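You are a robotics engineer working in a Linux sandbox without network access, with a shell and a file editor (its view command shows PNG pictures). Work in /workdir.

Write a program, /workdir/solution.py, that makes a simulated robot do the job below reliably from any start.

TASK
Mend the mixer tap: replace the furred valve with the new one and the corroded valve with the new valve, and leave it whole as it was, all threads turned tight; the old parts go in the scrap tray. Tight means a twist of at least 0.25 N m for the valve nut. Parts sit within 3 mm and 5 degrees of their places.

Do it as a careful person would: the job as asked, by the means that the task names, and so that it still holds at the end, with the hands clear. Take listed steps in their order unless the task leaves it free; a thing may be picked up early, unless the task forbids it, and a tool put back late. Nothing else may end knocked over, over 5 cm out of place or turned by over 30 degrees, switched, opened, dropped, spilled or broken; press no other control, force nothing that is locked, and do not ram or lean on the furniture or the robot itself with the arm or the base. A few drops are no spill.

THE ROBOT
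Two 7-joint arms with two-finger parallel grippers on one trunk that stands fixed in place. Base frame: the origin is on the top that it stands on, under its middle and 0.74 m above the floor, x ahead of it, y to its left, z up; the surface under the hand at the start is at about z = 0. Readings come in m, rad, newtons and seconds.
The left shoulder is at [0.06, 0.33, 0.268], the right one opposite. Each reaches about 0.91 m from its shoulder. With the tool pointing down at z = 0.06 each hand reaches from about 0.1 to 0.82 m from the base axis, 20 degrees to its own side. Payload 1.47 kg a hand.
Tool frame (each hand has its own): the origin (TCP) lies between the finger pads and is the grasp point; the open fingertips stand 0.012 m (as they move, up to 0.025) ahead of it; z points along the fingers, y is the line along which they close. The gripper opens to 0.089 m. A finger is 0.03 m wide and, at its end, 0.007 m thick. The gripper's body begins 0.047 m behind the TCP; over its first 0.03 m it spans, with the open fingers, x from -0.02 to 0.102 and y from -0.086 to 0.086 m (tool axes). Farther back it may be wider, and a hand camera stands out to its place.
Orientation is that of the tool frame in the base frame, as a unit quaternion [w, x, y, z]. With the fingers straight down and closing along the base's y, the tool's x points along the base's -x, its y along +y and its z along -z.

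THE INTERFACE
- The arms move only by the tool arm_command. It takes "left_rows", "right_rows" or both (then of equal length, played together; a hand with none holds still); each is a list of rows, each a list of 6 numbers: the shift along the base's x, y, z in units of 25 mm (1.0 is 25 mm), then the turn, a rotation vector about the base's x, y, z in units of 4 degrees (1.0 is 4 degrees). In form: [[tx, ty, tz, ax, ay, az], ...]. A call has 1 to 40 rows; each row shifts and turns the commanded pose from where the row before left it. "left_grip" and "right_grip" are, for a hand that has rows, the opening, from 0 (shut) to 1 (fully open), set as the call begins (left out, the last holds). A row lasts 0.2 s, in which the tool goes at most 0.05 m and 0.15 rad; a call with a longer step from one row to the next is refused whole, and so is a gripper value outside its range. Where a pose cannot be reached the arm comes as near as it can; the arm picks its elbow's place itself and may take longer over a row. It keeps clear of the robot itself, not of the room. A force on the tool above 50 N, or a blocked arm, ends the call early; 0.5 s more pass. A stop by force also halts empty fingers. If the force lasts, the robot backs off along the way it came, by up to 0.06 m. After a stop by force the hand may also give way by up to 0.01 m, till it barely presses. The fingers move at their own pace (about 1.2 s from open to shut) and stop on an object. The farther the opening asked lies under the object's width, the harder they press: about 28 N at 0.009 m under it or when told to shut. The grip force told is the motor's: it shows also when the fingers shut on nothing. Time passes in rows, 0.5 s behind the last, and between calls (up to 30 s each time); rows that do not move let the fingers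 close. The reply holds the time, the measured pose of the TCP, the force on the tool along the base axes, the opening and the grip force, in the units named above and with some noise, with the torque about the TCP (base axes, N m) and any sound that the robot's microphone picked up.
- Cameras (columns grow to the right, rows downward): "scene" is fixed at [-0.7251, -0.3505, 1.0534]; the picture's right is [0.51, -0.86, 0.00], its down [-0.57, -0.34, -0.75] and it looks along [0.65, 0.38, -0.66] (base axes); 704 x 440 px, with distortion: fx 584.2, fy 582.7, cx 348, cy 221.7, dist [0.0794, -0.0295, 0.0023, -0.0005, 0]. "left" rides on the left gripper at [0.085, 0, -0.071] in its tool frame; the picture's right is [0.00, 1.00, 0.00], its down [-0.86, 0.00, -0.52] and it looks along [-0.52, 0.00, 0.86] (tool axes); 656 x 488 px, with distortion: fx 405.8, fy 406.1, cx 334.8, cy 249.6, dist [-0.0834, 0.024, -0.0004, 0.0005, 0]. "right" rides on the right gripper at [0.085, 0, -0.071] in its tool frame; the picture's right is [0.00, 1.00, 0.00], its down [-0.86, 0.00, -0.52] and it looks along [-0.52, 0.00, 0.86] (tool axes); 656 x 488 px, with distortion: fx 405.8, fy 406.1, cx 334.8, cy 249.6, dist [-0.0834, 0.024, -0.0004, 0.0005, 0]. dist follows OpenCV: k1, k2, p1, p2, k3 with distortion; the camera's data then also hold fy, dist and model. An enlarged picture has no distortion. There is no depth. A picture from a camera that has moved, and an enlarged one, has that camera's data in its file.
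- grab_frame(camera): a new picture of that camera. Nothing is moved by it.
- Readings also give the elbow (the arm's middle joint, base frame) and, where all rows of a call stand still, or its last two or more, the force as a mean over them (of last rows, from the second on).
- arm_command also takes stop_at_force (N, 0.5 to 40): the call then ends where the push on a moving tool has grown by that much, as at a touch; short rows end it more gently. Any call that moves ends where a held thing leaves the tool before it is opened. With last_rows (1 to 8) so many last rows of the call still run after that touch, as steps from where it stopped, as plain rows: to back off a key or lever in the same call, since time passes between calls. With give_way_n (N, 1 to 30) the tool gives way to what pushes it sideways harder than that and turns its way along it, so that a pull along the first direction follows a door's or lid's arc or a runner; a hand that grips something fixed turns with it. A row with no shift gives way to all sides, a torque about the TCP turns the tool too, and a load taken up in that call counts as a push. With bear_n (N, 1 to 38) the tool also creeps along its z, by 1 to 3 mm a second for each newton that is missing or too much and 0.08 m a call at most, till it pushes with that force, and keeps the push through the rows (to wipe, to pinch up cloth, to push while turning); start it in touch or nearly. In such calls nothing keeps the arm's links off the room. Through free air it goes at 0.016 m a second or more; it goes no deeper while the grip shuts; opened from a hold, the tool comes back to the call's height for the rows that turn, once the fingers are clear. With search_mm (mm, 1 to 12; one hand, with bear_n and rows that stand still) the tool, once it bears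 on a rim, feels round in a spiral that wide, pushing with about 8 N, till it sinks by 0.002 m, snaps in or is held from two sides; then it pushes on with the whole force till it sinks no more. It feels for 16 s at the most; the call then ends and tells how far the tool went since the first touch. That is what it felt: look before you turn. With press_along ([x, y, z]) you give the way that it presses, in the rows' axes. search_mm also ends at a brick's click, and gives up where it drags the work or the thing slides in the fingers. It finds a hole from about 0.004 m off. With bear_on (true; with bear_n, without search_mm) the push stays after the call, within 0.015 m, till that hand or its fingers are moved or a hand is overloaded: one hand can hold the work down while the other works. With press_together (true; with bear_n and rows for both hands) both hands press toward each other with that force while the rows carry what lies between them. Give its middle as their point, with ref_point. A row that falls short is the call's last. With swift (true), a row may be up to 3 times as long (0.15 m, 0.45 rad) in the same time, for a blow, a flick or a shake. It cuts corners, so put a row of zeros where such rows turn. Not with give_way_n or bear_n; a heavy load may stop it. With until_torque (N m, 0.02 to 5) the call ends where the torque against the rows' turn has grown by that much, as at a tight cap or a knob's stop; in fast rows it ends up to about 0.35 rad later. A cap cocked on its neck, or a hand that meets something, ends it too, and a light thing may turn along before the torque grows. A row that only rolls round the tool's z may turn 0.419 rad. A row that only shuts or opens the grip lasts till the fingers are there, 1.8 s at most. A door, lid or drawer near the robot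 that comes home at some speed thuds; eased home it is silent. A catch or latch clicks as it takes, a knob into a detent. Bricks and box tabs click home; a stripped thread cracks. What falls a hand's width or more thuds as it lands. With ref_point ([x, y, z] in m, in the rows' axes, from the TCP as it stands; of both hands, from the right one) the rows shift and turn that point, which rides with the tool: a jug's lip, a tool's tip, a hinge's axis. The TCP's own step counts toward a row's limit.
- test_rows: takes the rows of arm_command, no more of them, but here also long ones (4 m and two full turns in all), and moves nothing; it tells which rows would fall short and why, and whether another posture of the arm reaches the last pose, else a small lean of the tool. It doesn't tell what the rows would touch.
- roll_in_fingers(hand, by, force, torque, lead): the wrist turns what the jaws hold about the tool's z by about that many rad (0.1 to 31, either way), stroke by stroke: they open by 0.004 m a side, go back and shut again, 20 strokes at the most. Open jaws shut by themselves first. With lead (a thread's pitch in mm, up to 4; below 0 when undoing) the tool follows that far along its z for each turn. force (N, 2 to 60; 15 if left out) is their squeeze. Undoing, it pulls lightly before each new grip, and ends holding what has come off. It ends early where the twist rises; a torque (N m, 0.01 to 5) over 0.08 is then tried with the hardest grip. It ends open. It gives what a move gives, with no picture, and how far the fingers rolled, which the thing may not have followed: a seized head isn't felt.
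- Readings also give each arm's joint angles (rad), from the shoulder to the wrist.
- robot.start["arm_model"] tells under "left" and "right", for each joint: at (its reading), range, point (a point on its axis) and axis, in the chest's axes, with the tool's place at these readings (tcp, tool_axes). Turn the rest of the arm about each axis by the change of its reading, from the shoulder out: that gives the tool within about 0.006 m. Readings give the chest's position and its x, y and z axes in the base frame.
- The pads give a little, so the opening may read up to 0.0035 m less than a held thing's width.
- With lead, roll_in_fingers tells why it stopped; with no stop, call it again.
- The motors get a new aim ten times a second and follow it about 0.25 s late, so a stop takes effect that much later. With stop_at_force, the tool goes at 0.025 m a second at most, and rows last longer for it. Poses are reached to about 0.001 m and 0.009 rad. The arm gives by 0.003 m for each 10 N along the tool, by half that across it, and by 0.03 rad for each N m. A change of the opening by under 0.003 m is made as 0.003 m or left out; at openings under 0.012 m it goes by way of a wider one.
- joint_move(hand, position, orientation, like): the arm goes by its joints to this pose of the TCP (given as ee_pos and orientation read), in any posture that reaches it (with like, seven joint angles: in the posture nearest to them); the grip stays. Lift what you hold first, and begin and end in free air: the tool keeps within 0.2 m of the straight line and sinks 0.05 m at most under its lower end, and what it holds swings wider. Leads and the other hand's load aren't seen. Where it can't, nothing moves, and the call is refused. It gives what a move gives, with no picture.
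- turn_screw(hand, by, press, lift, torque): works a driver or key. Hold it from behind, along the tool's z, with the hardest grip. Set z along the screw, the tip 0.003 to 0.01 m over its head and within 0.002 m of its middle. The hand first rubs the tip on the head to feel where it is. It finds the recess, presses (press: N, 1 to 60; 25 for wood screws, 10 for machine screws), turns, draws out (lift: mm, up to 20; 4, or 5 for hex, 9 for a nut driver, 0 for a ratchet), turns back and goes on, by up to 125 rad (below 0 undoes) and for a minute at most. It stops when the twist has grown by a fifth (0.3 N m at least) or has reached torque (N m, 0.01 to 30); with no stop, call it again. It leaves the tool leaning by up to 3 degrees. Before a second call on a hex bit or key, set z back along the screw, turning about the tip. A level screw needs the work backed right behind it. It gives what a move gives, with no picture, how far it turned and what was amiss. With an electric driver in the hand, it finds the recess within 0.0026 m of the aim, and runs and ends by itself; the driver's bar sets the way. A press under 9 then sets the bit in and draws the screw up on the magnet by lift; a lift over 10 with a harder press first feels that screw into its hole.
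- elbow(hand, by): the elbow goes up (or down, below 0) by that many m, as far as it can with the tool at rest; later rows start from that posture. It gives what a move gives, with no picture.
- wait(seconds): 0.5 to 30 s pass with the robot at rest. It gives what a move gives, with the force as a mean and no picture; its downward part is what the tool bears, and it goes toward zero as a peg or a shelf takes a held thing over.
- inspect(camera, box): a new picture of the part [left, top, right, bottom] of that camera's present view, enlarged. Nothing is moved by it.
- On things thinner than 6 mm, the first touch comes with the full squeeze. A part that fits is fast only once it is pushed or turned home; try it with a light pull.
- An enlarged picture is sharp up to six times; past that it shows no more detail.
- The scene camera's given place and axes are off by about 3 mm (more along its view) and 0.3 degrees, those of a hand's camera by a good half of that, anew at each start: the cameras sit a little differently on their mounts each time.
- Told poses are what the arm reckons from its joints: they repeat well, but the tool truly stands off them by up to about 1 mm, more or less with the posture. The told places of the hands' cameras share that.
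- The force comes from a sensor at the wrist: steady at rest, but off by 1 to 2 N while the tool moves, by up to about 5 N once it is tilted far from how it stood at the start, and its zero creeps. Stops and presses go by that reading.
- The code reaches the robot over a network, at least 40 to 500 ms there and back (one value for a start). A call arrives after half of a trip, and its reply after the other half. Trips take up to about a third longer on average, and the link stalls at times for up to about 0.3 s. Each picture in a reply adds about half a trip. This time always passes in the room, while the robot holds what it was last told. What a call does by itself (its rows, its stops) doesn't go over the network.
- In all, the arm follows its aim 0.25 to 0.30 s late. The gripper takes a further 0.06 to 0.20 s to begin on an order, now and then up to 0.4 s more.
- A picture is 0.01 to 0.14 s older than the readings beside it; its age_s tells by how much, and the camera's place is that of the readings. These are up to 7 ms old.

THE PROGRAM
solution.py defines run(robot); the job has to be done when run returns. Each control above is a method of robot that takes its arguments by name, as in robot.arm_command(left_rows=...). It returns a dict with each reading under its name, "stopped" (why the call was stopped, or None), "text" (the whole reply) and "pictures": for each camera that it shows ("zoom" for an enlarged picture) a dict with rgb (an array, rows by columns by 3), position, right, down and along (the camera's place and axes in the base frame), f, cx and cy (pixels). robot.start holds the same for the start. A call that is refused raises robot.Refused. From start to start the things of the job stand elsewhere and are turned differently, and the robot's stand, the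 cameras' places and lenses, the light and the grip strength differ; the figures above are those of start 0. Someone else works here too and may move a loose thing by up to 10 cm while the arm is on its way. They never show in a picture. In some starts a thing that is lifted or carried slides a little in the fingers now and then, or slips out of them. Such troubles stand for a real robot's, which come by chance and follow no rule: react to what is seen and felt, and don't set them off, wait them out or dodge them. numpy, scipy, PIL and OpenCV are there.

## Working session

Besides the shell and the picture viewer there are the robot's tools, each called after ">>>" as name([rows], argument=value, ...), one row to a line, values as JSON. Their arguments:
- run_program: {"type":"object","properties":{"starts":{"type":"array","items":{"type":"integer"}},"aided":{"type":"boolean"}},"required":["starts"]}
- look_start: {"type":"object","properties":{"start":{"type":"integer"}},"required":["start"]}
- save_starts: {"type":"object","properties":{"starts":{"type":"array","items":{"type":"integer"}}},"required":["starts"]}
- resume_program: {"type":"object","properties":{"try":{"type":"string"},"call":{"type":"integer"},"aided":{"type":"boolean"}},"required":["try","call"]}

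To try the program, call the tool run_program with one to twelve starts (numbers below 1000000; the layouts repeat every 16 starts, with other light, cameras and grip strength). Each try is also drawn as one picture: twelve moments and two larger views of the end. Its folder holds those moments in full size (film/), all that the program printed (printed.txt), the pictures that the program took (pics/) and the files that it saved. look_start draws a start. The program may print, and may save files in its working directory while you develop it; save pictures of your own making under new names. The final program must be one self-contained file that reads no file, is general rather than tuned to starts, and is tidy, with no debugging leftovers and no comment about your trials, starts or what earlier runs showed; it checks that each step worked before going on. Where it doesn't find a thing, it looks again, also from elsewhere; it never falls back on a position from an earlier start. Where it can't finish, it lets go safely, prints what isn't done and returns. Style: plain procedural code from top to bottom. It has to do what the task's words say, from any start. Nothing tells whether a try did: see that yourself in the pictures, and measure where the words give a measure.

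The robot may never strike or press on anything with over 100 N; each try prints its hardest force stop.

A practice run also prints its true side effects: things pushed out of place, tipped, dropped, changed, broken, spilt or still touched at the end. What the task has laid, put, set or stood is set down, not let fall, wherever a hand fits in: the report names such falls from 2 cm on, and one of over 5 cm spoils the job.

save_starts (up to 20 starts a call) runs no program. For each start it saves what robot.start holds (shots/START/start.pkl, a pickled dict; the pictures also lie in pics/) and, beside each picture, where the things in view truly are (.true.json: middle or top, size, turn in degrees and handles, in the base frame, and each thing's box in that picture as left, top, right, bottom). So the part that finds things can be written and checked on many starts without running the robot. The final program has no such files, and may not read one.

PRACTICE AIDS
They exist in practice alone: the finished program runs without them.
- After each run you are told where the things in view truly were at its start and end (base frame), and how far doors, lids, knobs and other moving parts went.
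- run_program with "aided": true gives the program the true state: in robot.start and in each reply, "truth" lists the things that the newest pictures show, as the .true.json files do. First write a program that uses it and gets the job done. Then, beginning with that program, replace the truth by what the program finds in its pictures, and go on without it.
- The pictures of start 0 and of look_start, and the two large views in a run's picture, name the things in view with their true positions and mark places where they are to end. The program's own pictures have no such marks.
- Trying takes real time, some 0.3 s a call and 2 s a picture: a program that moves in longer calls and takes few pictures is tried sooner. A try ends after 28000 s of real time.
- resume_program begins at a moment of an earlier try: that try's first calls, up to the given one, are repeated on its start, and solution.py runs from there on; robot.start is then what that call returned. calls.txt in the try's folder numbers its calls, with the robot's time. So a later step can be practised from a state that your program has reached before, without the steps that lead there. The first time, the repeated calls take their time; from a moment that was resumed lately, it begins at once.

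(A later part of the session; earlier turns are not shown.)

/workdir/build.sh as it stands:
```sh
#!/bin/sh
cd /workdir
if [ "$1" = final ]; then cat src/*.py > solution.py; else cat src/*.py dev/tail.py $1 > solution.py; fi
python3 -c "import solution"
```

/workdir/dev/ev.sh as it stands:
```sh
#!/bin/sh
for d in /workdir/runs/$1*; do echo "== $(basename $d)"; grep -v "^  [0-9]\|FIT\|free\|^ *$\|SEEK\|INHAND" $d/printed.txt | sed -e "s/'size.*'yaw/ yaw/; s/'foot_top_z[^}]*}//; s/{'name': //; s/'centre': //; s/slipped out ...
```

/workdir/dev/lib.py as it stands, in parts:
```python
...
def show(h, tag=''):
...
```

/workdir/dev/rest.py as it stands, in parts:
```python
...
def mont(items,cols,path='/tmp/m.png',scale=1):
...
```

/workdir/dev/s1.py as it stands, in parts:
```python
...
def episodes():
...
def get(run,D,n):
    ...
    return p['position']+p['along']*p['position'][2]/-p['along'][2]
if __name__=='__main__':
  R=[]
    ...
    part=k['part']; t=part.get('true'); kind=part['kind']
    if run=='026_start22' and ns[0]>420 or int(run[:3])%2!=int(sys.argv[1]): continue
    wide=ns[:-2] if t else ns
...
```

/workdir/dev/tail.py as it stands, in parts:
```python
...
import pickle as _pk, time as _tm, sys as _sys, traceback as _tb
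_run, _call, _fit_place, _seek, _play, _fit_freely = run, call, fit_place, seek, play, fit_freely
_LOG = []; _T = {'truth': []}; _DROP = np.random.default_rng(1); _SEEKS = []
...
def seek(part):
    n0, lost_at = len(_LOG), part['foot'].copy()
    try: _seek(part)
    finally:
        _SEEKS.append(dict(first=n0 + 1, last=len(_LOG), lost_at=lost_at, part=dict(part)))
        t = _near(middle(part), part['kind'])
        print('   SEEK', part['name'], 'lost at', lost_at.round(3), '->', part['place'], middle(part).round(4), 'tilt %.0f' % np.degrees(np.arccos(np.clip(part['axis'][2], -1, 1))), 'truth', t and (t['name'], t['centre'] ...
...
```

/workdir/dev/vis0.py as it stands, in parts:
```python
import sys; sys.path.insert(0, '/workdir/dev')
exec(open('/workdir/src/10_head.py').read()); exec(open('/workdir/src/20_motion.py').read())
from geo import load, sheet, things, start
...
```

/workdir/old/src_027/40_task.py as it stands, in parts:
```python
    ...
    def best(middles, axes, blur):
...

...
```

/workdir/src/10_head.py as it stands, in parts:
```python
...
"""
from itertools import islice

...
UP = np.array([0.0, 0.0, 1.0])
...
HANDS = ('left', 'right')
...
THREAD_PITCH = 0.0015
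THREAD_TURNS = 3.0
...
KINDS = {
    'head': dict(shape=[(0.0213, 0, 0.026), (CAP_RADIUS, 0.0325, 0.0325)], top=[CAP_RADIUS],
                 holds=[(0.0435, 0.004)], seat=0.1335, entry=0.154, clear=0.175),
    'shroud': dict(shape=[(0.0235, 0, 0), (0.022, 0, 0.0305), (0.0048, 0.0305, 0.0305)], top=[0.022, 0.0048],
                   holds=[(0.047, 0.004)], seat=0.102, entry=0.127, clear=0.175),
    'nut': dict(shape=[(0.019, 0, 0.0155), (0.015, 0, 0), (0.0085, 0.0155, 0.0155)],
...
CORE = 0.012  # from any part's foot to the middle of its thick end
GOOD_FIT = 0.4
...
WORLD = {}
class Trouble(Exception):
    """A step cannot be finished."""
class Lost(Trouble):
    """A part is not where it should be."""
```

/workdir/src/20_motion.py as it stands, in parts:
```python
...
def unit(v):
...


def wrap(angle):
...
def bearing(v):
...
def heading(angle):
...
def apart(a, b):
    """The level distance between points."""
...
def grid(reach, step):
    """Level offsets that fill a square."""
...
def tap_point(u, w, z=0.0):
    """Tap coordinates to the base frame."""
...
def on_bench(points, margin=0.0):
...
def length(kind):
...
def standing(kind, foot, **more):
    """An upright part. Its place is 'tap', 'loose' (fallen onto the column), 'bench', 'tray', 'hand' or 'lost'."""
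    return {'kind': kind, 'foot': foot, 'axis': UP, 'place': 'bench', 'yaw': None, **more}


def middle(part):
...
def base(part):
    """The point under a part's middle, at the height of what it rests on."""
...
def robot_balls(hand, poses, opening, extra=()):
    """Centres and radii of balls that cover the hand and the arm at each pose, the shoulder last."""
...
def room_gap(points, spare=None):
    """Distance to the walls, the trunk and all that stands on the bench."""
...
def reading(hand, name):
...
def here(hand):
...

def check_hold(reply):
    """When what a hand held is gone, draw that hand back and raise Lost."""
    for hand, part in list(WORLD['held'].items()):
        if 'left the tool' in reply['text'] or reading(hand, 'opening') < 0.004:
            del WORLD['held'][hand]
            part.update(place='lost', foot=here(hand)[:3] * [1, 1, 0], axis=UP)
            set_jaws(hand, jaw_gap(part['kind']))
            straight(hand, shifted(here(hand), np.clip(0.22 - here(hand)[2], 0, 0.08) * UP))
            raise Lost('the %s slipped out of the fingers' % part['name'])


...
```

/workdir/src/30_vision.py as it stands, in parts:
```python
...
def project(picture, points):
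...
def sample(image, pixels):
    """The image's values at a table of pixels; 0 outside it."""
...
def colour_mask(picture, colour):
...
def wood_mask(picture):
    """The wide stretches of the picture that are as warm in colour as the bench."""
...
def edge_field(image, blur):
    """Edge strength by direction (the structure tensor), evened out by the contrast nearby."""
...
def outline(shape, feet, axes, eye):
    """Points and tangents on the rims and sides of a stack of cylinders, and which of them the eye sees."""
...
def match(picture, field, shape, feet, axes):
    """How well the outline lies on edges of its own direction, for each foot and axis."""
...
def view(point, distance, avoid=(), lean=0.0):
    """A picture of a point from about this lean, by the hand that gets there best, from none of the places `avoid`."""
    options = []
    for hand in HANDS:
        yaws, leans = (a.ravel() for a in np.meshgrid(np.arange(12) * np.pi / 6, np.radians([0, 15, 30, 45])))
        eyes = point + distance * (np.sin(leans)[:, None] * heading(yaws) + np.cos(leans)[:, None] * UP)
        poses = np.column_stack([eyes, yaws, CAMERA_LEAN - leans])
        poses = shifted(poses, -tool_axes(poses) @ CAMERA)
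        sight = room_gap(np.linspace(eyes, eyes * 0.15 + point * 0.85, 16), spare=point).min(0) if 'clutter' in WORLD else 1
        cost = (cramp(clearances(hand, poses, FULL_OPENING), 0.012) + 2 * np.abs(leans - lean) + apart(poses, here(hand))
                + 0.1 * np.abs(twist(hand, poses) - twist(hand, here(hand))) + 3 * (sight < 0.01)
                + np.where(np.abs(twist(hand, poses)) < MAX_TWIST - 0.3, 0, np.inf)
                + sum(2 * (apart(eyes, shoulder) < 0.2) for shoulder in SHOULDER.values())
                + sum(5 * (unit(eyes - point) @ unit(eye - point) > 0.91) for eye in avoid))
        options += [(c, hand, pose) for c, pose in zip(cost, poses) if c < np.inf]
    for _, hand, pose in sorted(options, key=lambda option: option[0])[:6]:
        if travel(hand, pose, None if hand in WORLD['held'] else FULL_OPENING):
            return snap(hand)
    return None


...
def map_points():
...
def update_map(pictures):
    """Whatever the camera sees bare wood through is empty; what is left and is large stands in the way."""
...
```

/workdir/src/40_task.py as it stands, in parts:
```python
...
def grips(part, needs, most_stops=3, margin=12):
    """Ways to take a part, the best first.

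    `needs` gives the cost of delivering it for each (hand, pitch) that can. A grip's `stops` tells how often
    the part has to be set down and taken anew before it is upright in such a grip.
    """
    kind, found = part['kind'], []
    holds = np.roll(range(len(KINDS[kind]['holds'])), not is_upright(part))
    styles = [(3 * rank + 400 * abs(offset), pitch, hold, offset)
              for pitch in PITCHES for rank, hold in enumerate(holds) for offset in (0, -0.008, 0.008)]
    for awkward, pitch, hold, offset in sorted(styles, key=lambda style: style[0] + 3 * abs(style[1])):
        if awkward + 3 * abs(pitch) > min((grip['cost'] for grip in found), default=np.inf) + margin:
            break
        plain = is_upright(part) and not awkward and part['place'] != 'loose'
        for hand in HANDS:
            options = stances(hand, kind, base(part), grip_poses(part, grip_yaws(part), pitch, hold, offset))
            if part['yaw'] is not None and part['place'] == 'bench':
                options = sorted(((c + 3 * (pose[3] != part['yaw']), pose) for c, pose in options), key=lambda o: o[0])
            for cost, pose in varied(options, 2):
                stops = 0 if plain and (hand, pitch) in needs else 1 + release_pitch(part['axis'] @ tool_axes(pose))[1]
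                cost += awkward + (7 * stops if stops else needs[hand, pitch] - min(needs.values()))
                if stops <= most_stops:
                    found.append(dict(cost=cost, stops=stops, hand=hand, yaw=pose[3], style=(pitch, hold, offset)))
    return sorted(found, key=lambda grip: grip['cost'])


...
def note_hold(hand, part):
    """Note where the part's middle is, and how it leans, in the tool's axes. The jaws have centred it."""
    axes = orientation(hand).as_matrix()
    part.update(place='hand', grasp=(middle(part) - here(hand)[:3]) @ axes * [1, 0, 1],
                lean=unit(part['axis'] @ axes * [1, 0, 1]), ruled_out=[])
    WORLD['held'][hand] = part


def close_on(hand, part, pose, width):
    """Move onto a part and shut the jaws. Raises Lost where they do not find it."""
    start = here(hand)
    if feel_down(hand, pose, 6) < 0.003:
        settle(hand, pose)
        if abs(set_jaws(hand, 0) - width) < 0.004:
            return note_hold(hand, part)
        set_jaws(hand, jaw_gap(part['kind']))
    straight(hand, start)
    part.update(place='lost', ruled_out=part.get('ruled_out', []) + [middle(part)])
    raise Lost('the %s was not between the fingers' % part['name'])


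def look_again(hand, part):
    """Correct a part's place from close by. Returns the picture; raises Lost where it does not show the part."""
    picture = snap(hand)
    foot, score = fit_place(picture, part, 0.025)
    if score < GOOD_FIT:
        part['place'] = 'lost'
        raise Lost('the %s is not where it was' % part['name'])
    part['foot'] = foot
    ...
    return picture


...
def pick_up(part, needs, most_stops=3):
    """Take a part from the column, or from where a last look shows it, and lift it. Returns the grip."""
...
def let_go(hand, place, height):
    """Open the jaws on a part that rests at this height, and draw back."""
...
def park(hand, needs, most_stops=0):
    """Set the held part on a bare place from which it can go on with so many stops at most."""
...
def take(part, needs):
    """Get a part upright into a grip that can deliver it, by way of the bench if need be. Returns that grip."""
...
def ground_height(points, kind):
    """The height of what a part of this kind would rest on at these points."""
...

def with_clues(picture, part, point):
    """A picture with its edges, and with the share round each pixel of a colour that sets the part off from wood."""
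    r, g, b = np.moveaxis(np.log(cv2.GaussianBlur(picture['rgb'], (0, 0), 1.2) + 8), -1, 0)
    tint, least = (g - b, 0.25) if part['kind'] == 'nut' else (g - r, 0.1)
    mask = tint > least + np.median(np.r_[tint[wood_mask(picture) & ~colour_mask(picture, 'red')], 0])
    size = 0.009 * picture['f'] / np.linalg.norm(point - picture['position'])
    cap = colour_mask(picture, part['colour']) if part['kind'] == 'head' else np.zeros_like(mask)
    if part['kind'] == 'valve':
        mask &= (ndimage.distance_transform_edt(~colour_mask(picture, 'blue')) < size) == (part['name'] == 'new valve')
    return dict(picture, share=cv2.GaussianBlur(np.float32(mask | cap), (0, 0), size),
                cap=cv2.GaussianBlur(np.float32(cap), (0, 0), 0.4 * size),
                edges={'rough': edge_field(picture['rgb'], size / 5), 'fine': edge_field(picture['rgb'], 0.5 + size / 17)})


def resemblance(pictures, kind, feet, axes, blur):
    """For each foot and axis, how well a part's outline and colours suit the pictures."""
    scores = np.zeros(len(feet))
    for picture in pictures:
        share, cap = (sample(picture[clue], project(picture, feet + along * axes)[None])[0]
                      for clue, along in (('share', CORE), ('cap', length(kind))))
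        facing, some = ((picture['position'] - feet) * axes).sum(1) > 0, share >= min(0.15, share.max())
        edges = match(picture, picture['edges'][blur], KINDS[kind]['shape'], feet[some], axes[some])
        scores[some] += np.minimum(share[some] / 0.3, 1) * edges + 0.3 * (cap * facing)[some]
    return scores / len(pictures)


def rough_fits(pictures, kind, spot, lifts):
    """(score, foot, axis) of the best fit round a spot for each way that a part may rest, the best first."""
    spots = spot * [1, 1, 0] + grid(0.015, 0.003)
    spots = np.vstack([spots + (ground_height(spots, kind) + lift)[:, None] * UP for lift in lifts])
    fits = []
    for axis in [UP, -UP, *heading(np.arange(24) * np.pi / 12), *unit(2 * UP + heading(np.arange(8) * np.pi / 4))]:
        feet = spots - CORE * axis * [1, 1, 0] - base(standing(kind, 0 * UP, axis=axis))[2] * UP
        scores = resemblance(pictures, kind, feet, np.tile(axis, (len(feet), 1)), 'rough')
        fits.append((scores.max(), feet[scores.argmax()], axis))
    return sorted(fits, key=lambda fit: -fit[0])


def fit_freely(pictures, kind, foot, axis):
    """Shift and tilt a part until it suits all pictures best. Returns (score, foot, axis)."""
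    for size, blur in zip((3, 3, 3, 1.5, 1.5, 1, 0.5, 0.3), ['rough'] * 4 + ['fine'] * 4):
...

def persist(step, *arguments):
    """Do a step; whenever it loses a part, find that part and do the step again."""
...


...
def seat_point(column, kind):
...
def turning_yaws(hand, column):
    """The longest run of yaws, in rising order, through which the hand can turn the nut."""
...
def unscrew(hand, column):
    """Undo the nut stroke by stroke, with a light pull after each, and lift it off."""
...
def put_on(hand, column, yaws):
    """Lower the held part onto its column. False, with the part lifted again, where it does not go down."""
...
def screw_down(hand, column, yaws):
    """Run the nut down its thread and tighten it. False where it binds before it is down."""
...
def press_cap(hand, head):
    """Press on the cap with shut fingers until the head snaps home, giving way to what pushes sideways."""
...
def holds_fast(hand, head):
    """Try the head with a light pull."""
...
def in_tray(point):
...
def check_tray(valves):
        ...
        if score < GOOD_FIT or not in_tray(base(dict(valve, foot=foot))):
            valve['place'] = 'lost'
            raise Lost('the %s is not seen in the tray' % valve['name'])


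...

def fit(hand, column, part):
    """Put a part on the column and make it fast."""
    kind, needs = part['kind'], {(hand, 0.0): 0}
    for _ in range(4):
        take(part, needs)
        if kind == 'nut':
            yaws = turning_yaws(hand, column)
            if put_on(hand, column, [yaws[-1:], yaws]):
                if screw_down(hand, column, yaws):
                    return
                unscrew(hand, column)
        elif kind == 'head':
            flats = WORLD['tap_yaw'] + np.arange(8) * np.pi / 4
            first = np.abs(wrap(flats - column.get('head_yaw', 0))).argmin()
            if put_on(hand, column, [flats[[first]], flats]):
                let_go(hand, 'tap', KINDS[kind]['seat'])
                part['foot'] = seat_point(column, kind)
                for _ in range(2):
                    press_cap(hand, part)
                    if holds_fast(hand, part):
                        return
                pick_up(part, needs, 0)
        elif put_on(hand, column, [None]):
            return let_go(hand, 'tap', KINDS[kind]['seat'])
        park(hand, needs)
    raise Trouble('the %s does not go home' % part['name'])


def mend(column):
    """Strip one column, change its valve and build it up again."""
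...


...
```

```bash
cd /workdir && python3 - <<'EOF'
s=open('src/40_task.py').read()
a=s.index("def with_clues("); b=s.index("def persist(step")
new='''def with_clues(picture, part, point):
    """A picture with its edges, and with the share round each pixel of the colours that set a part off from wood."""
    r, g, b = np.moveaxis(np.log(cv2.GaussianBlur(picture['rgb'], (0, 0), 1.2) + 8), -1, 0)
    tint, least = (g - b, 0.25) if part['kind'] == 'nut' else (g - r, 0.1)
    mask = tint > least + np.median(np.r_[tint[wood_mask(picture) & ~colour_mask(picture, 'red')], 0])
    size = 0.009 * picture['f'] / np.linalg.norm(point - picture['position'])
    if part['kind'] == 'head':
        mask |= colour_mask(picture, part['colour'])
    if part['kind'] == 'valve':
        mask &= (ndimage.distance_transform_edt(~colour_mask(picture, 'blue')) < size) == (part['name'] == 'new valve')
    return dict(picture, share=cv2.GaussianBlur(np.float32(mask), (0, 0), size),
                rough=edge_field(picture['rgb'], size / 5), fine=edge_field(picture['rgb'], 0.5 + size / 17))


def resemblance(pictures, kind, feet, axes, edges):
    """For each foot and axis, how well a part suits the pictures. Its top counts double: it tells the ends apart."""
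    scores, shape = np.zeros(len(feet)), KINDS[kind]['shape']
    for picture in pictures:
        share = sample(picture['share'], project(picture, feet + CORE * axes)[None])[0]
        some = share >= min(0.15, share.max())
        whole, top = (match(picture, picture[edges], pieces, feet[some], axes[some]) for pieces in (shape, shape[-1:]))
        facing = (unit(picture['position'] - feet) * axes).sum(1)[some] > 0.3
        scores[some] += np.minimum(share[some] / 0.3, 1) * np.where(facing, 0.8 * whole + 0.25 * top, whole)
    return scores / len(pictures)


def rough_fits(pictures, kind, spot, lifts):
    """(score, foot, axis) of the best fit round a spot for each way that a part may rest, the best first."""
    spots = spot * [1, 1, 0] + grid(0.015, 0.003)
    spots = np.vstack([spots + (ground_height(spots, kind) + lift)[:, None] * UP for lift in lifts])
    fits = []
    for axis in [UP, -UP, *heading(np.arange(24) * np.pi / 12), *unit(2 * UP + heading(np.arange(8) * np.pi / 4))]:
        feet = spots - CORE * axis * [1, 1, 0] - base(standing(kind, 0 * UP, axis=axis))[2] * UP
        scores = resemblance(pictures, kind, feet, np.tile(axis, (len(feet), 1)), 'rough')
        fits.append((scores.max(), feet[scores.argmax()], axis))
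    return sorted(fits, key=lambda fit: -fit[0])


def fit_freely(pictures, kind, foot, axis):
    """Shift and tilt a part until it suits all pictures best. Returns (score, foot, axis)."""
    for size, edges in zip((3, 3, 3, 1.5, 1.5, 1, 0.5, 0.3), ['rough'] * 4 + ['fine'] * 4):
        change = size * WORLD['dice'].normal(0, 1, (2, 300, 3)) * np.linspace(0, 1, 300)[:, None] ** 0.5
        axes = unit(axis + 0.06 * change[1])
        feet = foot + 0.001 * change[0] + CORE * (axis - axes)
        scores = resemblance(pictures, kind, feet, axes, edges)
        foot, axis = feet[scores.argmax()], axes[scores.argmax()]
    return scores.max(), foot, axis


def unhidden(picture, points):
    """Which of these points are near and in the picture, with neither the robot nor a known thing before them."""
    eye, pixels = picture['position'], project(picture, points)
    seen = (((pixels > 8) & (pixels < np.array(picture['rgb'].shape[1::-1]) - 8)).all(-1)
            & (apart(points, eye) < 0.4) & on_bench(points))
    rays = unit(points - eye)
    for hand in HANDS:
        centres, radii, _ = robot_balls(hand, here(hand)[None], reading(hand, 'opening'))
        for ball, radius in zip(centres[0] - eye, radii + 0.003):
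            if np.linalg.norm(ball) > radius + 0.005:
                seen &= rays @ ball < np.sqrt(ball @ ball - radius ** 2)
    seen[seen] = room_gap(np.linspace(points[seen], eye, 24)).min(0) > 0.003
    return seen


def sightings(picture, kind):
    """(score, spot) for the lone patches of a part's colour where the picture should show the ground, the best first."""
    spots = map_points() + (ground_height(map_points(), kind) + CORE)[..., None] * UP
    seen = unhidden(picture, spots)
    share = sample(picture['share'], project(picture, spots)) * seen
    contrast = share - 1.5 * ndimage.uniform_filter(share, 11) / (ndimage.uniform_filter(np.float32(seen), 11) + 0.01)
    found = []
    while contrast.max() > 0.15 and len(found) < 10:
        spot = spots.reshape(-1, 3)[contrast.argmax()]
        score, foot, axis = fit_freely([picture], kind, *rough_fits([picture], kind, spot, [0])[0][1:])
        found.append((score * contrast.max(), foot + CORE * axis))
        contrast[apart(spots, spot) < 0.03] = 0
    return sorted(found, key=lambda sighting: -sighting[0])


def at_rest(part, foot, axis):
    """A part as it rests, given a fit. None where the fit has it in the air, in the ground or in another thing."""
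    part = dict(part, foot=foot, axis=axis, yaw=None)
    kind, centre = part['kind'], middle(part)
    over_ground = base(part)[2] - ground_height(foot + CORE * axis, kind)
    if apart(centre, WORLD['column']['axis']) < 0.02:
        return dict(part, place='loose') if -0.006 < over_ground < 0.045 else None
    if not -0.007 < over_ground < 0.025 or room_gap((foot + CORE * axis + 0.005 * UP)[None])[0] < 0.003:
        return None
    axis = UP * np.sign(axis[2]) if abs(axis[2]) > 0.94 else heading(bearing(axis)) if abs(axis[2]) < 0.26 else axis
    part.update(axis=axis, foot=centre - axis * length(kind) / 2)
    if over_ground < 0.007:
        part['foot'] += (ground_height(foot + CORE * axis, kind) - base(part)[2]) * UP
    return dict(part, place='tray' if in_tray(base(part)) else 'bench')


def identify(pictures, part, spot):
    """(score, part as it would rest) for the plausible fits at a spot that all these pictures show."""
    pictures = [with_clues(picture, part, spot) for picture in pictures]
    rough = rough_fits(pictures, part['kind'], spot, (0, 0.016, 0.032) if spot[2] > 0.08 else (0, 0.016))
    opposite = min(rough, key=lambda fit: fit[2] @ rough[0][2])
    fits = [fit_freely(pictures, part['kind'], foot, axis) for _, foot, axis in rough[:4] + [opposite]]
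    return [(score, resting) for score, foot, axis in fits for resting in [at_rest(part, foot, axis)] if resting]


def search(part, places, least):
    """Look at each place, and from two more sides at what may be the part. After each, yield the fits so far."""
    column, eyes, tried, fits = WORLD['column']['axis'], [], [], []
    for place in places:
        picture = view(place, 0.4, [eye for at, eye in eyes if apart(at, place) < 0.1], WORLD['dice'].random() * (least < 0.2))
        if picture is None:
            continue
        eyes.append((place, picture['position']))
        update_map([picture])
        suspects = [spot for score, spot in sightings(with_clues(picture, part, place), part['kind']) if score > least]
        suspects += [seat_point(WORLD['column'], part['kind']) + CORE * UP] * int(apart(place, column) < 0.08)
        for spot in [spot for spot in suspects if all(apart(spot, other) > 0.02 for other in tried)][:3]:
            tried.append(spot)
            pictures = [picture]
            for _ in range(2):
                pictures += filter(None, [view(spot, 0.22, [other['position'] for other in pictures], 0.5)])
            fits += identify(pictures, part, spot) if len(pictures) > 1 else []
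            yield fits
        yield fits


def seek(part):
    """Find a part again: by touch if it may have fallen onto the column, else round where it was, else anywhere.

    The longer the search goes on, the poorer a fit it accepts.
    """
    kind, column, misses = part['kind'], WORLD['column']['axis'], part['misses']
    if len(misses) < 3 and apart(misses[0], column) < 0.06 and apart(misses[-1], column) < 0.06:
        rest = KINDS[kind]['seat'] + THREAD_PITCH * THREAD_TURNS * (kind == 'nut')
        return part.update(place='loose', foot=column + rest * UP, axis=UP, yaw=WORLD['tap_yaw'] if kind == 'head' else None)
    bench = [tap_point(u, w) for u in (-0.5, -0.25, 0, 0.25, 0.5) for w in (-0.16, 0.1, 0.36)]
    places = [misses[-1], misses[0], misses[0]] + sorted(bench, key=lambda place: apart(place, misses[0]))
    for count, fits in enumerate(chain(search(part, places, 0.3), search(part, places, 0.1))):
        for score, resting in sorted(fits, key=lambda fit: -fit[0]):
            if score > max(0.65 - 0.03 * count, GOOD_FIT) and sum(apart(base(resting), miss) < 0.02 for miss in misses) < 4:
                return part.update(resting)
    raise Trouble('the %s was not found again' % part['name'])


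'''
s=s[:a]+new+s[b:]
s=s.replace("""    part.update(place='lost', ruled_out=part.get('ruled_out', []) + [middle(part)])
    raise Lost('the %s was not between the fingers' % part['name'])""","""    raise missed(part, middle(part), 'was not between the fingers')""")
s=s.replace("""        part['place'] = 'lost'
        raise Lost('the %s is not where it was' % part['name'])""","""        raise missed(part, middle(part), 'is not where it was')""")
s=s.replace("""            valve['place'] = 'lost'
            raise Lost('the %s is not seen in the tray' % valve['name'])""","""            raise missed(valve, middle(valve), 'is not seen in the tray')""")
s=s.replace("ruled_out=[])","misses=[])")
s=s.replace("""                cost += awkward + (7 * stops if stops else needs[hand, pitch] - min(needs.values()))
""","""                cost += awkward + (7 * stops if stops else needs[hand, pitch] - min(needs.values()))
                cost += 3 * len(part['misses'][1:]) * WORLD['dice'].random()
""")
old=s[s.index("def fit(hand, column, part):"):s.index("def mend(column)")]
s=s.replace(old,'''def fit(hand, column, part):
    """Put a part on the column and make it fast. One that will not go on is set aside, to be looked at anew."""
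    kind, needs = part['kind'], {(hand, 0.0): 0}
    take(part, needs)
    if kind == 'nut':
        yaws = turning_yaws(hand, column)
        if put_on(hand, column, [yaws[-1:], yaws]):
            if screw_down(hand, column, yaws):
                return
            unscrew(hand, column)
    elif kind == 'head':
        flats = WORLD['tap_yaw'] + np.arange(8) * np.pi / 4
        first = np.abs(wrap(flats - column.get('head_yaw', 0))).argmin()
        if put_on(hand, column, [flats[[first]], flats]):
            let_go(hand, 'tap', KINDS[kind]['seat'])
            part['foot'] = seat_point(column, kind)
            for _ in range(2):
                press_cap(hand, part)
                if holds_fast(hand, part):
                    return
            pick_up(part, needs, 0)
    elif put_on(hand, column, [None]):
        return let_go(hand, 'tap', KINDS[kind]['seat'])
    park(hand, needs)
    raise missed(part, middle(part), 'did not go home')


''')
open('src/40_task.py','w').write(s)
m=open('src/20_motion.py').read()
m=m.replace("'place': 'bench', 'yaw': None, **more}","'place': 'bench', 'yaw': None, 'misses': [], **more}")
m=m.replace("""def check_hold(reply):""","""def missed(part, point, how):
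    \"\"\"Note that a part is lost, and where it was missed. Returns the exception to raise.\"\"\"
    part.update(place='lost', misses=part['misses'] + [point * [1, 1, 0]])
    return Lost('the %s %s' % (part['name'], how))


def check_hold(reply):""")
m=m.replace("""            part.update(place='lost', foot=here(hand)[:3] * [1, 1, 0], axis=UP)
""","""            loss = missed(part, here(hand)[:3], 'slipped out of the fingers')
""").replace("raise Lost('the %s slipped out of the fingers' % part['name'])","raise loss")
open('src/20_motion.py','w').write(m)
h=open('src/10_head.py').read().replace("from itertools import islice","from itertools import chain, islice"); open('src/10_head.py','w').write(h)
EOF
grep -n "chain" src/*.py; ./build.sh final; cd dev; cat > s4.py <<'EOF'
from s1 import *
def ident(ps,part,spot):
    f=S.identify(ps,dict(part,place='lost'),spot)
    return max(f,key=lambda x:x[0],default=(0,None))
if __name__=='__main__':
  rng=np.random.default_rng(0); OUT=[]
  for i,(run,D,k,ns) in enumerate(episodes()):
    part=k['part']; t=part.get('true'); kind=part['kind']
    if not t or run=='026_start22' and ns[0]>420 or i%2!=int(sys.argv[1]) or t['centre'][2]>0.2 or len(ns)<4: continue
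    ps=[get(run,D,n) for n in ns[-3:]]; tru=np.array(t['centre']); core=part['foot']+S.CORE*part['axis']
    spot=core+rng.normal(0,0.003,3) if tru[2]<0.1 else S.WORLD['column']['axis']+[0,0,0.13]
    s,q=ident(ps,part,spot)
    line='%s %s t%d z%.2f: %.2f'%(run[1:].replace('_start','_'),part['name'],t['tilt'],tru[2],s)
    if q: line+=' %s err %.1f tilt %.0f'%(q['place'],1000*np.linalg.norm(S.middle(q)-tru),np.degrees(np.arccos(q['axis'][2])))
    for other in (dict(kind='head',name='hot head',colour=part.get('colour','red')),dict(kind='shroud',name='s'),dict(kind='nut',name='n'),dict(kind='valve',name='old')):
        if other['kind']!=kind: line+=' | %s %.2f'%(other['kind'][0],ident(ps,other,spot)[0])
    print(line,flush=True)
EOF
export OMP_NUM_THREADS=1 OPENBLAS_NUM_THREADS=1; (timeout 570 python3 s4.py 0 > /tmp/a0 2>&1 &  timeout 570 python3 s4.py 1 > /tmp/a1 2>&1; wait); cat /tmp/a0 /tmp/a1 | sort -k3,4 | sed 's/  */ /g'
```

```text
src/10_head.py:8:from itertools import chain, islice
src/20_motion.py:341:    chain = [corners[:1]]
src/20_motion.py:347:            chain.append(np.linspace(a, b, int(count) + 2)[1:])
src/20_motion.py:348:    return from_polar(hand, np.vstack(chain))
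src/40_task.py:422:    for count, fits in enumerate(chain(search(part, places, 0.3), search(part, places, 0.1))):
26_19 hot head t0 z0.02: 0.76 bench err 1.2 tilt 0 | s 0.40 | n 0.00 | v 0.33
26_48 hot head t0 z0.02: 0.69 bench err 0.9 tilt 0 | s 0.44 | n 0.00 | v 0.29
27_28 hot head t0 z0.02: 0.83 bench err 1.8 tilt 0 | s 0.52 | n 0.00 | v 0.33
27_40 hot head t0 z0.02: 0.76 bench err 3.3 tilt 0 | s 0.00 | n 0.16 | v 0.30
27_40 hot head t0 z0.02: 0.78 bench err 3.8 tilt 0 | s 0.55 | n 0.10 | v 0.43
27_23 hot head t153 z0.02: 0.67 bench err 9.0 tilt 180 | s 0.70 | n 0.03 | v 0.29
26_22 hot head t180 z0.02: 0.69 bench err 1.0 tilt 180 | s 0.71 | n 0.21 | v 0.28
26_22 hot head t180 z0.02: 0.71 bench err 1.4 tilt 180 | s 0.81 | n 0.21 | v 0.32
26_22 hot head t90 z0.02: 0.61 bench err 1.0 tilt 90 | s 0.41 | n 0.00 | v 0.32
26_22 hot head t90 z0.02: 0.62 bench err 1.6 tilt 90 | s 0.45 | n 0.01 | v 0.37
26_22 hot head t90 z0.02: 0.71 bench err 1.7 tilt 90 | s 0.53 | n 0.08 | v 0.35
27_53 cold head t90 z0.02: 0.43 bench err 5.8 tilt 30 | s 0.37 | n 0.02 | v 0.39
26_17 hot nut t0 z0.01: 1.46 bench err 1.7 tilt 0 | h 0.33 | s 0.16 | v 0.41
27_20 cold nut t0 z0.01: 1.43 bench err 1.2 tilt 0 | h 0.04 | s 0.05 | v 0.04
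27_20 cold nut t0 z0.01: 1.45 bench err 0.7 tilt 0 | h 0.03 | s 0.03 | v 0.01
27_20 hot nut t0 z0.01: 1.23 bench err 1.0 tilt 0 | h 0.12 | s 0.10 | v 0.09
27_30 hot nut t0 z0.01: 1.32 bench err 1.5 tilt 0 | h 0.00 | s 0.00 | v 0.00
27_40 hot nut t0 z0.01: 1.45 bench err 1.1 tilt 0 | h 0.28 | s 0.22 | v 0.27
27_53 hot nut t0 z0.01: 1.40 bench err 0.8 tilt 0 | h 0.02 | s 0.02 | v 0.01
26_17 hot shroud t0 z0.01: 1.12 bench err 1.9 tilt 0 | h 1.02 | n 0.01 | v 0.42
26_22 hot shroud t0 z0.01: 1.05 bench err 1.6 tilt 0 | h 1.00 | n 0.01 | v 0.28
26_48 hot shroud t0 z0.01: 1.10 bench err 0.9 tilt 0 | h 1.14 | n 0.16 | v 0.28
27_20 cold shroud t0 z0.01: 1.11 bench err 0.7 tilt 0 | h 1.14 | n 0.18 | v 0.28
27_28 hot shroud t0 z0.01: 1.14 bench err 1.1 tilt 0 | h 1.07 | n 0.02 | v 0.35
27_20 hot shroud t180 z0.01: 0.77 bench err 1.7 tilt 180 | h 0.73 | n 0.01 | v 0.35
26_17 hot shroud t31 z0.14: 0.96 loose err 3.0 tilt 31 | h 0.26 | n 0.00 | v 0.39
27_40 cold shroud t31 z0.14: 1.07 loose err 1.4 tilt 32 | h 0.34 | n 0.17 | v 0.34
27_53 cold shroud t31 z0.14: 1.11 loose err 2.0 tilt 32 | h 0.32 | n 0.28 | v 0.32
26_17 hot valve t0 z0.03: 0.81 bench err 1.5 tilt 0 | h 0.27 | s 0.29 | n 0.00
26_17 new valve t0 z0.03: 0.74 bench err 0.9 tilt 0 | h 0.32 | s 0.38 | n 0.34
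26_22 new valve t0 z0.03: 0.80 bench err 0.8 tilt 0 | h 0.38 | s 0.28 | n 0.28
26_43 hot valve t0 z0.04: 0.76 tray err 1.2 tilt 0 | h 0.33 | s 0.34 | n 0.00
26_48 hot valve t0 z0.04: 0.77 tray err 0.8 tilt 0 | h 0.33 | s 0.32 | n 0.00
26_43 hot valve t13 z0.14: 0.49 loose err 22.3 tilt 150 | h 0.34 | s 0.52 | n 0.13
26_17 hot valve t23 z0.14: 0.46 loose err 12.8 tilt 28 | h 0.28 | s 0.41 | n 0.20
26_48 new valve t90 z0.01: 0.53 bench err 2.9 tilt 90 | h 0.00 | s 0.30 | n 0.38
26_48 new valve t90 z0.01: 0.54 bench err 2.2 tilt 90 | h 0.38 | s 0.49 | n 0.26
26_48 new valve t90 z0.01: 0.57 bench err 1.1 tilt 90 | h 0.32 | s 0.32 | n 0.28
27_28 new valve t90 z0.01: 0.58 bench err 1.1 tilt 90 | h 0.34 | s 0.25 | n 0.26
27_28 new valve t90 z0.01: 0.75 bench err 1.6 tilt 90 | h 0.37 | s 0.33 | n 0.36
27_30 new valve t90 z0.01: 0.45 bench err 2.0 tilt 90 | h 0.34 | s 0.28 | n 0.41
27_40 hot valve t90 z0.01: 0.68 bench err 0.5 tilt 90 | h 0.31 | s 0.28 | n 0.00
27_53 new valve t90 z0.01: 0.67 bench err 0.6 tilt 90 | h 0.42 | s 0.36 | n 0.31
```

```bash
cd /workdir/dev && cat > s5.py <<'EOF'
from s1 import *
import cv2
def draw(im,p,q,col):
    pts,_,seen=S.outline(S.KINDS[q['kind']]['shape'],q['foot'][None],q['axis'][None],p['position'])
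    for x in S.project(p,pts[0][seen[0]]): cv2.circle(im,(int(x[0]*2),int(x[1]*2)),1,col,-1)
ims=[]
for run,D,k,ns in episodes():
    part=k['part']; t=part.get('true')
    if t and (run,part['name'],t['tilt']) in (('026_start43','hot valve',13),('026_start17','hot valve',23),('027_start53','cold head',90),('027_start30','new valve',90)):
        ps=[get(run,D,n) for n in ns[-3:]]; tru=np.array(t['centre'])
        spot=part['foot']+S.CORE*part['axis'] if tru[2]<0.1 else S.WORLD['column']['axis']+[0,0,0.13]
        f=S.identify(ps,dict(part,place='lost'),spot); s,q=max(f,key=lambda x:x[0])
        cs=[S.with_clues(p,part,spot) for p in ps]
        print(run,[round(x[0],2) for x in f],'at truth',[S.resemblance([c],part['kind'],part['foot'][None],part['axis'][None],'fine').round(2) for c in cs],[S.sample(c['share'],S.project(c,part['foot']+S.CORE*part['axis'])[None,None]).round(2) for c in cs])
        for p in ps:
            im=cv2.resize(np.uint8(p['rgb']),None,fx=2,fy=2); draw(im,p,part,(0,255,0)); draw(im,p,q,(255,0,255))
            c=(2*S.project(p,tru)).astype(int); ims.append(cv2.copyMakeBorder(im,150,150,150,150,0)[c[1]:c[1]+300,c[0]:c[0]+300])
mont(ims,6)
EOF
python3 s5.py
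```

```text
026_start17 [np.float64(0.46), np.float64(0.34), np.float64(0.26), np.float64(0.25), np.float64(0.35)] at truth [array([0.41]), array([0.76]), array([0.77])] [array([[0.78]], dtype=float32), array([[0.84]], dtype=float32), array([[0.84]], dtype=float32)]
026_start43 [np.float64(0.46), np.float64(0.34), np.float64(0.28), np.float64(0.49)] at truth [array([0.14]), array([0.8]), array([0.88])] [array([[0.95]], dtype=float32), array([[0.83]], dtype=float32), array([[0.81]], dtype=float32)]
027_start30 [np.float64(0.4), np.float64(0.3), np.float64(0.27), np.float64(0.31), np.float64(0.32)] at truth [array([0.46]), array([0.09]), array([0.81])] [array([[0.53]], dtype=float32), array([[0.3]], dtype=float32), array([[0.73]], dtype=float32)]
027_start53 [np.float64(0.43), np.float64(0.43), np.float64(0.34), np.float64(0.36), np.float64(0.42)] at truth [array([0.54]), array([0.48]), array([0.46])] [array([[0.78]], dtype=float32), array([[0.8]], dtype=float32), array([[0.79]], dtype=float32)]
```

View /tmp/m.png

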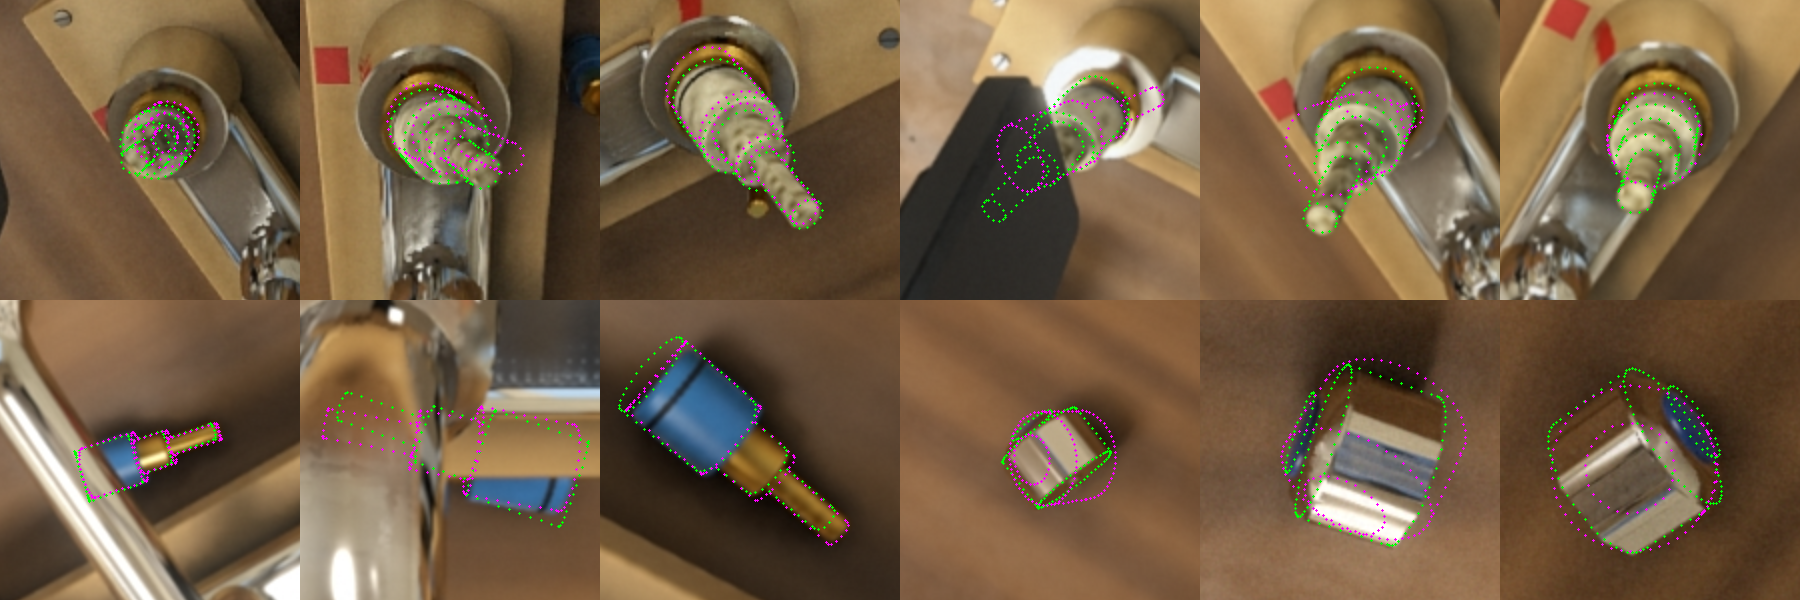

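```bash
cd /workdir && python3 - <<'EOF'
s=open('src/40_task.py').read()
s=s.replace("""    if part['kind'] == 'head':
        mask |= colour_mask(picture, part['colour'])
    if part['kind'] == 'valve':""","""    cap = colour_mask(picture, part['colour']) if part['kind'] == 'head' else np.zeros_like(mask)
    if part['kind'] == 'valve':""")
s=s.replace("""    return dict(picture, share=cv2.GaussianBlur(np.float32(mask), (0, 0), size),
                rough=""","""    return dict(picture, share=cv2.GaussianBlur(np.float32(mask | cap), (0, 0), size),
                cap=cv2.GaussianBlur(np.float32(cap), (0, 0), 0.4 * size),
                rough=""")
a=s.index("def resemblance("); b=s.index("def fit_freely(")
s=s[:a]+'''def resemblance(pictures, kind, feet, axes, edges):
    """For each foot and axis, how well a part suits the pictures. Its top counts extra: it tells the ends apart."""
    scores, shape = np.zeros(len(feet)), KINDS[kind]['shape']
    for picture in pictures:
        share, cap = (sample(picture[clue], project(picture, feet + along * axes)[None])[0]
                      for clue, along in (('share', CORE), ('cap', length(kind))))
        facing, some = (unit(picture['position'] - feet) * axes).sum(1), share >= min(0.15, share.max())
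        whole, top = (match(picture, picture[edges], pieces, feet[some], axes[some]) for pieces in (shape, shape[-1:]))
        scores[some] += np.minimum(share[some] / 0.3, 1) * np.where(facing[some] > 0.3, 0.8 * whole + 0.25 * top, whole)
        scores += 0.3 * cap * (facing > -0.2)
    return scores / len(pictures)


def rough_fits(pictures, kind, spot, lifts):
    """(score, foot, axis) of the best fit round a spot for each way that a part may rest, the best first."""
    spots, round_about = spot * [1, 1, 0] + grid(0.015, 0.003), heading(np.arange(24) * np.pi / 12)
    spots = np.vstack([spots + (ground_height(spots, kind) + lift)[:, None] * UP for lift in lifts])
    fits = []
    for axis in [UP, -UP, *round_about, *unit(4 * UP + round_about[::4]), *unit(2 * UP + round_about[::2])]:
        feet = spots - CORE * axis * [1, 1, 0] - base(standing(kind, 0 * UP, axis=axis))[2] * UP
        scores = resemblance(pictures, kind, feet, np.tile(axis, (len(feet), 1)), 'rough')
        fits.append((scores.max(), feet[scores.argmax()], axis))
    return sorted(fits, key=lambda fit: -fit[0])


'''+s[b:]
s=s.replace("(0, 0.016, 0.032) if spot[2] > 0.08 else (0, 0.016))","np.arange(0, 0.04, 0.007) if spot[2] > 0.09 else (0, 0.016))")
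s=s.replace("rough[:4] + [opposite]]","rough[:8] + [opposite]]")
open('src/40_task.py','w').write(s)
v=open('src/30_vision.py').read()
v=v.replace("eyes * 0.15 + point * 0.85, 16)","eyes * 0.1 + point * 0.9, 30)").replace("+ 3 * (sight < 0.01)","+ 8 * np.clip(1 - sight / 0.012, 0, 1)")
open('src/30_vision.py','w').write(v)
m=open('src/20_motion.py').read()
m=m.replace("    chain = [corners[:1]]","    pieces = [corners[:1]]").replace("            chain.append(np.lin","            pieces.append(np.lin").replace("np.vstack(chain))","np.vstack(pieces))")
open('src/20_motion.py','w').write(m)
EOF
./build.sh final; cd dev; sed -i "s/if other\['kind'\]!=kind: line/if other['kind']!=kind and other['kind']=='head' and kind!='shroud': line/" s4.py
export OMP_NUM_THREADS=1 OPENBLAS_NUM_THREADS=1; time (timeout 570 python3 s4.py 0 > /tmp/a0 2>&1 &  timeout 570 python3 s4.py 1 > /tmp/a1 2>&1; wait); cat /tmp/a0 /tmp/a1 | sort -k3,4 | sed 's/  */ /g' | grep -v "nut t0"
```

```text
26_19 hot head t0 z0.02: 1.06 bench err 1.1 tilt 0
26_48 hot head t0 z0.02: 0.98 bench err 1.8 tilt 0
27_28 hot head t0 z0.02: 1.13 bench err 2.0 tilt 0
27_40 hot head t0 z0.02: 1.06 bench err 3.8 tilt 0
27_40 hot head t0 z0.02: 1.07 bench err 3.3 tilt 0
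27_23 hot head t153 z0.02: 0.67 bench err 9.0 tilt 180
26_22 hot head t180 z0.02: 0.69 bench err 1.5 tilt 180
26_22 hot head t180 z0.02: 0.71 bench err 1.4 tilt 180
26_22 hot head t90 z0.02: 0.67 bench err 1.1 tilt 90
26_22 hot head t90 z0.02: 0.74 bench err 1.1 tilt 90
26_22 hot head t90 z0.02: 0.76 bench err 1.9 tilt 90
27_53 cold head t90 z0.02: 0.54 bench err 2.0 tilt 90
26_17 hot shroud t0 z0.01: 1.12 bench err 2.2 tilt 0
26_22 hot shroud t0 z0.01: 1.05 bench err 1.4 tilt 0
26_48 hot shroud t0 z0.01: 1.10 bench err 0.9 tilt 0
27_20 cold shroud t0 z0.01: 1.12 bench err 0.8 tilt 0
27_28 hot shroud t0 z0.01: 1.14 bench err 0.8 tilt 0
27_20 hot shroud t180 z0.01: 0.77 bench err 1.7 tilt 180
26_17 hot shroud t31 z0.14: 0.96 loose err 3.0 tilt 31
27_40 cold shroud t31 z0.14: 1.08 loose err 1.5 tilt 32
27_53 cold shroud t31 z0.14: 1.11 loose err 1.9 tilt 32
26_17 hot valve t0 z0.03: 0.81 bench err 1.5 tilt 0 | h 0.30
26_17 new valve t0 z0.03: 0.74 bench err 0.8 tilt 0 | h 0.31
26_22 new valve t0 z0.03: 0.80 bench err 0.9 tilt 0 | h 0.38
26_43 hot valve t0 z0.04: 0.76 tray err 1.2 tilt 0 | h 0.58
26_48 hot valve t0 z0.04: 0.78 tray err 1.1 tilt 0 | h 0.65
26_43 hot valve t13 z0.14: 0.60 loose err 1.4 tilt 13 | h 0.34
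26_17 hot valve t23 z0.14: 0.67 loose err 3.1 tilt 23 | h 0.29
26_48 new valve t90 z0.01: 0.53 bench err 2.7 tilt 90 | h 0.32
26_48 new valve t90 z0.01: 0.54 bench err 2.1 tilt 90 | h 0.38
26_48 new valve t90 z0.01: 0.57 bench err 1.2 tilt 90 | h 0.32
27_28 new valve t90 z0.01: 0.59 bench err 1.1 tilt 90 | h 0.34
27_28 new valve t90 z0.01: 0.75 bench err 1.6 tilt 90 | h 0.40
27_30 new valve t90 z0.01: 0.44 bench err 2.2 tilt 90 | h 0.34
27_40 hot valve t90 z0.01: 0.68 bench err 0.5 tilt 90 | h 0.33
27_53 new valve t90 z0.01: 0.67 bench err 0.4 tilt 90 | h 0.42
real	2m34.774s
user	4m43.160s
sys	0m1.471s
```

```bash
cd /workdir && python3 - <<'EOF'
s=open('src/40_task.py').read()
s=s.replace("""else np.zeros_like(mask)
""","""else np.zeros_like(mask)
    cap &= cv2.GaussianBlur(np.float32(cap), (0, 0), 2.5 * size) < 0.22
""")
open('src/40_task.py','w').write(s)
t=open('dev/tail.py').read()
t=t.replace("_play, _fit_freely = run, call, fit_place, seek, play, fit_freely","_play, _identify, _sightings = run, call, fit_place, seek, play, identify, sightings")
a=t.index("def fit_freely("); b=t.index("def seek(")
t=t[:a]+'''def identify(pictures, part, spot):
    fits = _identify(pictures, part, spot)
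    s, q = max(fits, key=lambda f: f[0], default=(0, None))
    print('   IDENT', len(pictures), spot.round(3), '%.2f' % s, q and (middle(q).round(3), q['axis'].round(2), q['place']))
    return fits
def sightings(picture, kind):
    found = _sightings(picture, kind)
    print('   sight', *['%.2f%s' % (s, p.round(2)) for s, p in found[:4]])
    return found
'''+t[b:]
t=t.replace("n0, lost_at = len(_LOG), part['foot'].copy()","n0, lost_at = len(_LOG), part['misses'][-1].copy()")
open('dev/tail.py','w').write(t)
open('dev/drops.py','w').write("\n\nDEV_DROP = 0.2; DEV_MAXDROPS = 9; DEV_TILT = 0.5; DEV_EACH = 1\n")
open('dev/ev.sh','w').write('''#!/bin/sh
for d in /workdir/runs/$1*; do echo "== $(basename $d)"; grep -v "^  [0-9]\\|FIT\\|sight\\|^ *$\\|INHAND" $d/printed.txt | sed -e "s/slipped out of the fingers/slip/; s/array//g; s/lost at \\[[^]]*\\]//; s/  */ /g" | awk '/IDENT/{for(i=1;i<=NF;i++) if($i ~ /]$/){printf "id%s ", $(i+1); break}; next} /DROP/{printf "D "; next} /SEEK/{sub(/ SEEK [a-z]* [a-z]*/,""); print; next} {printf "%s | ", $0}' | cut -c1-230; echo; done
''')
EOF
./build.sh dev/drops.py
```

```text
(no output)
```

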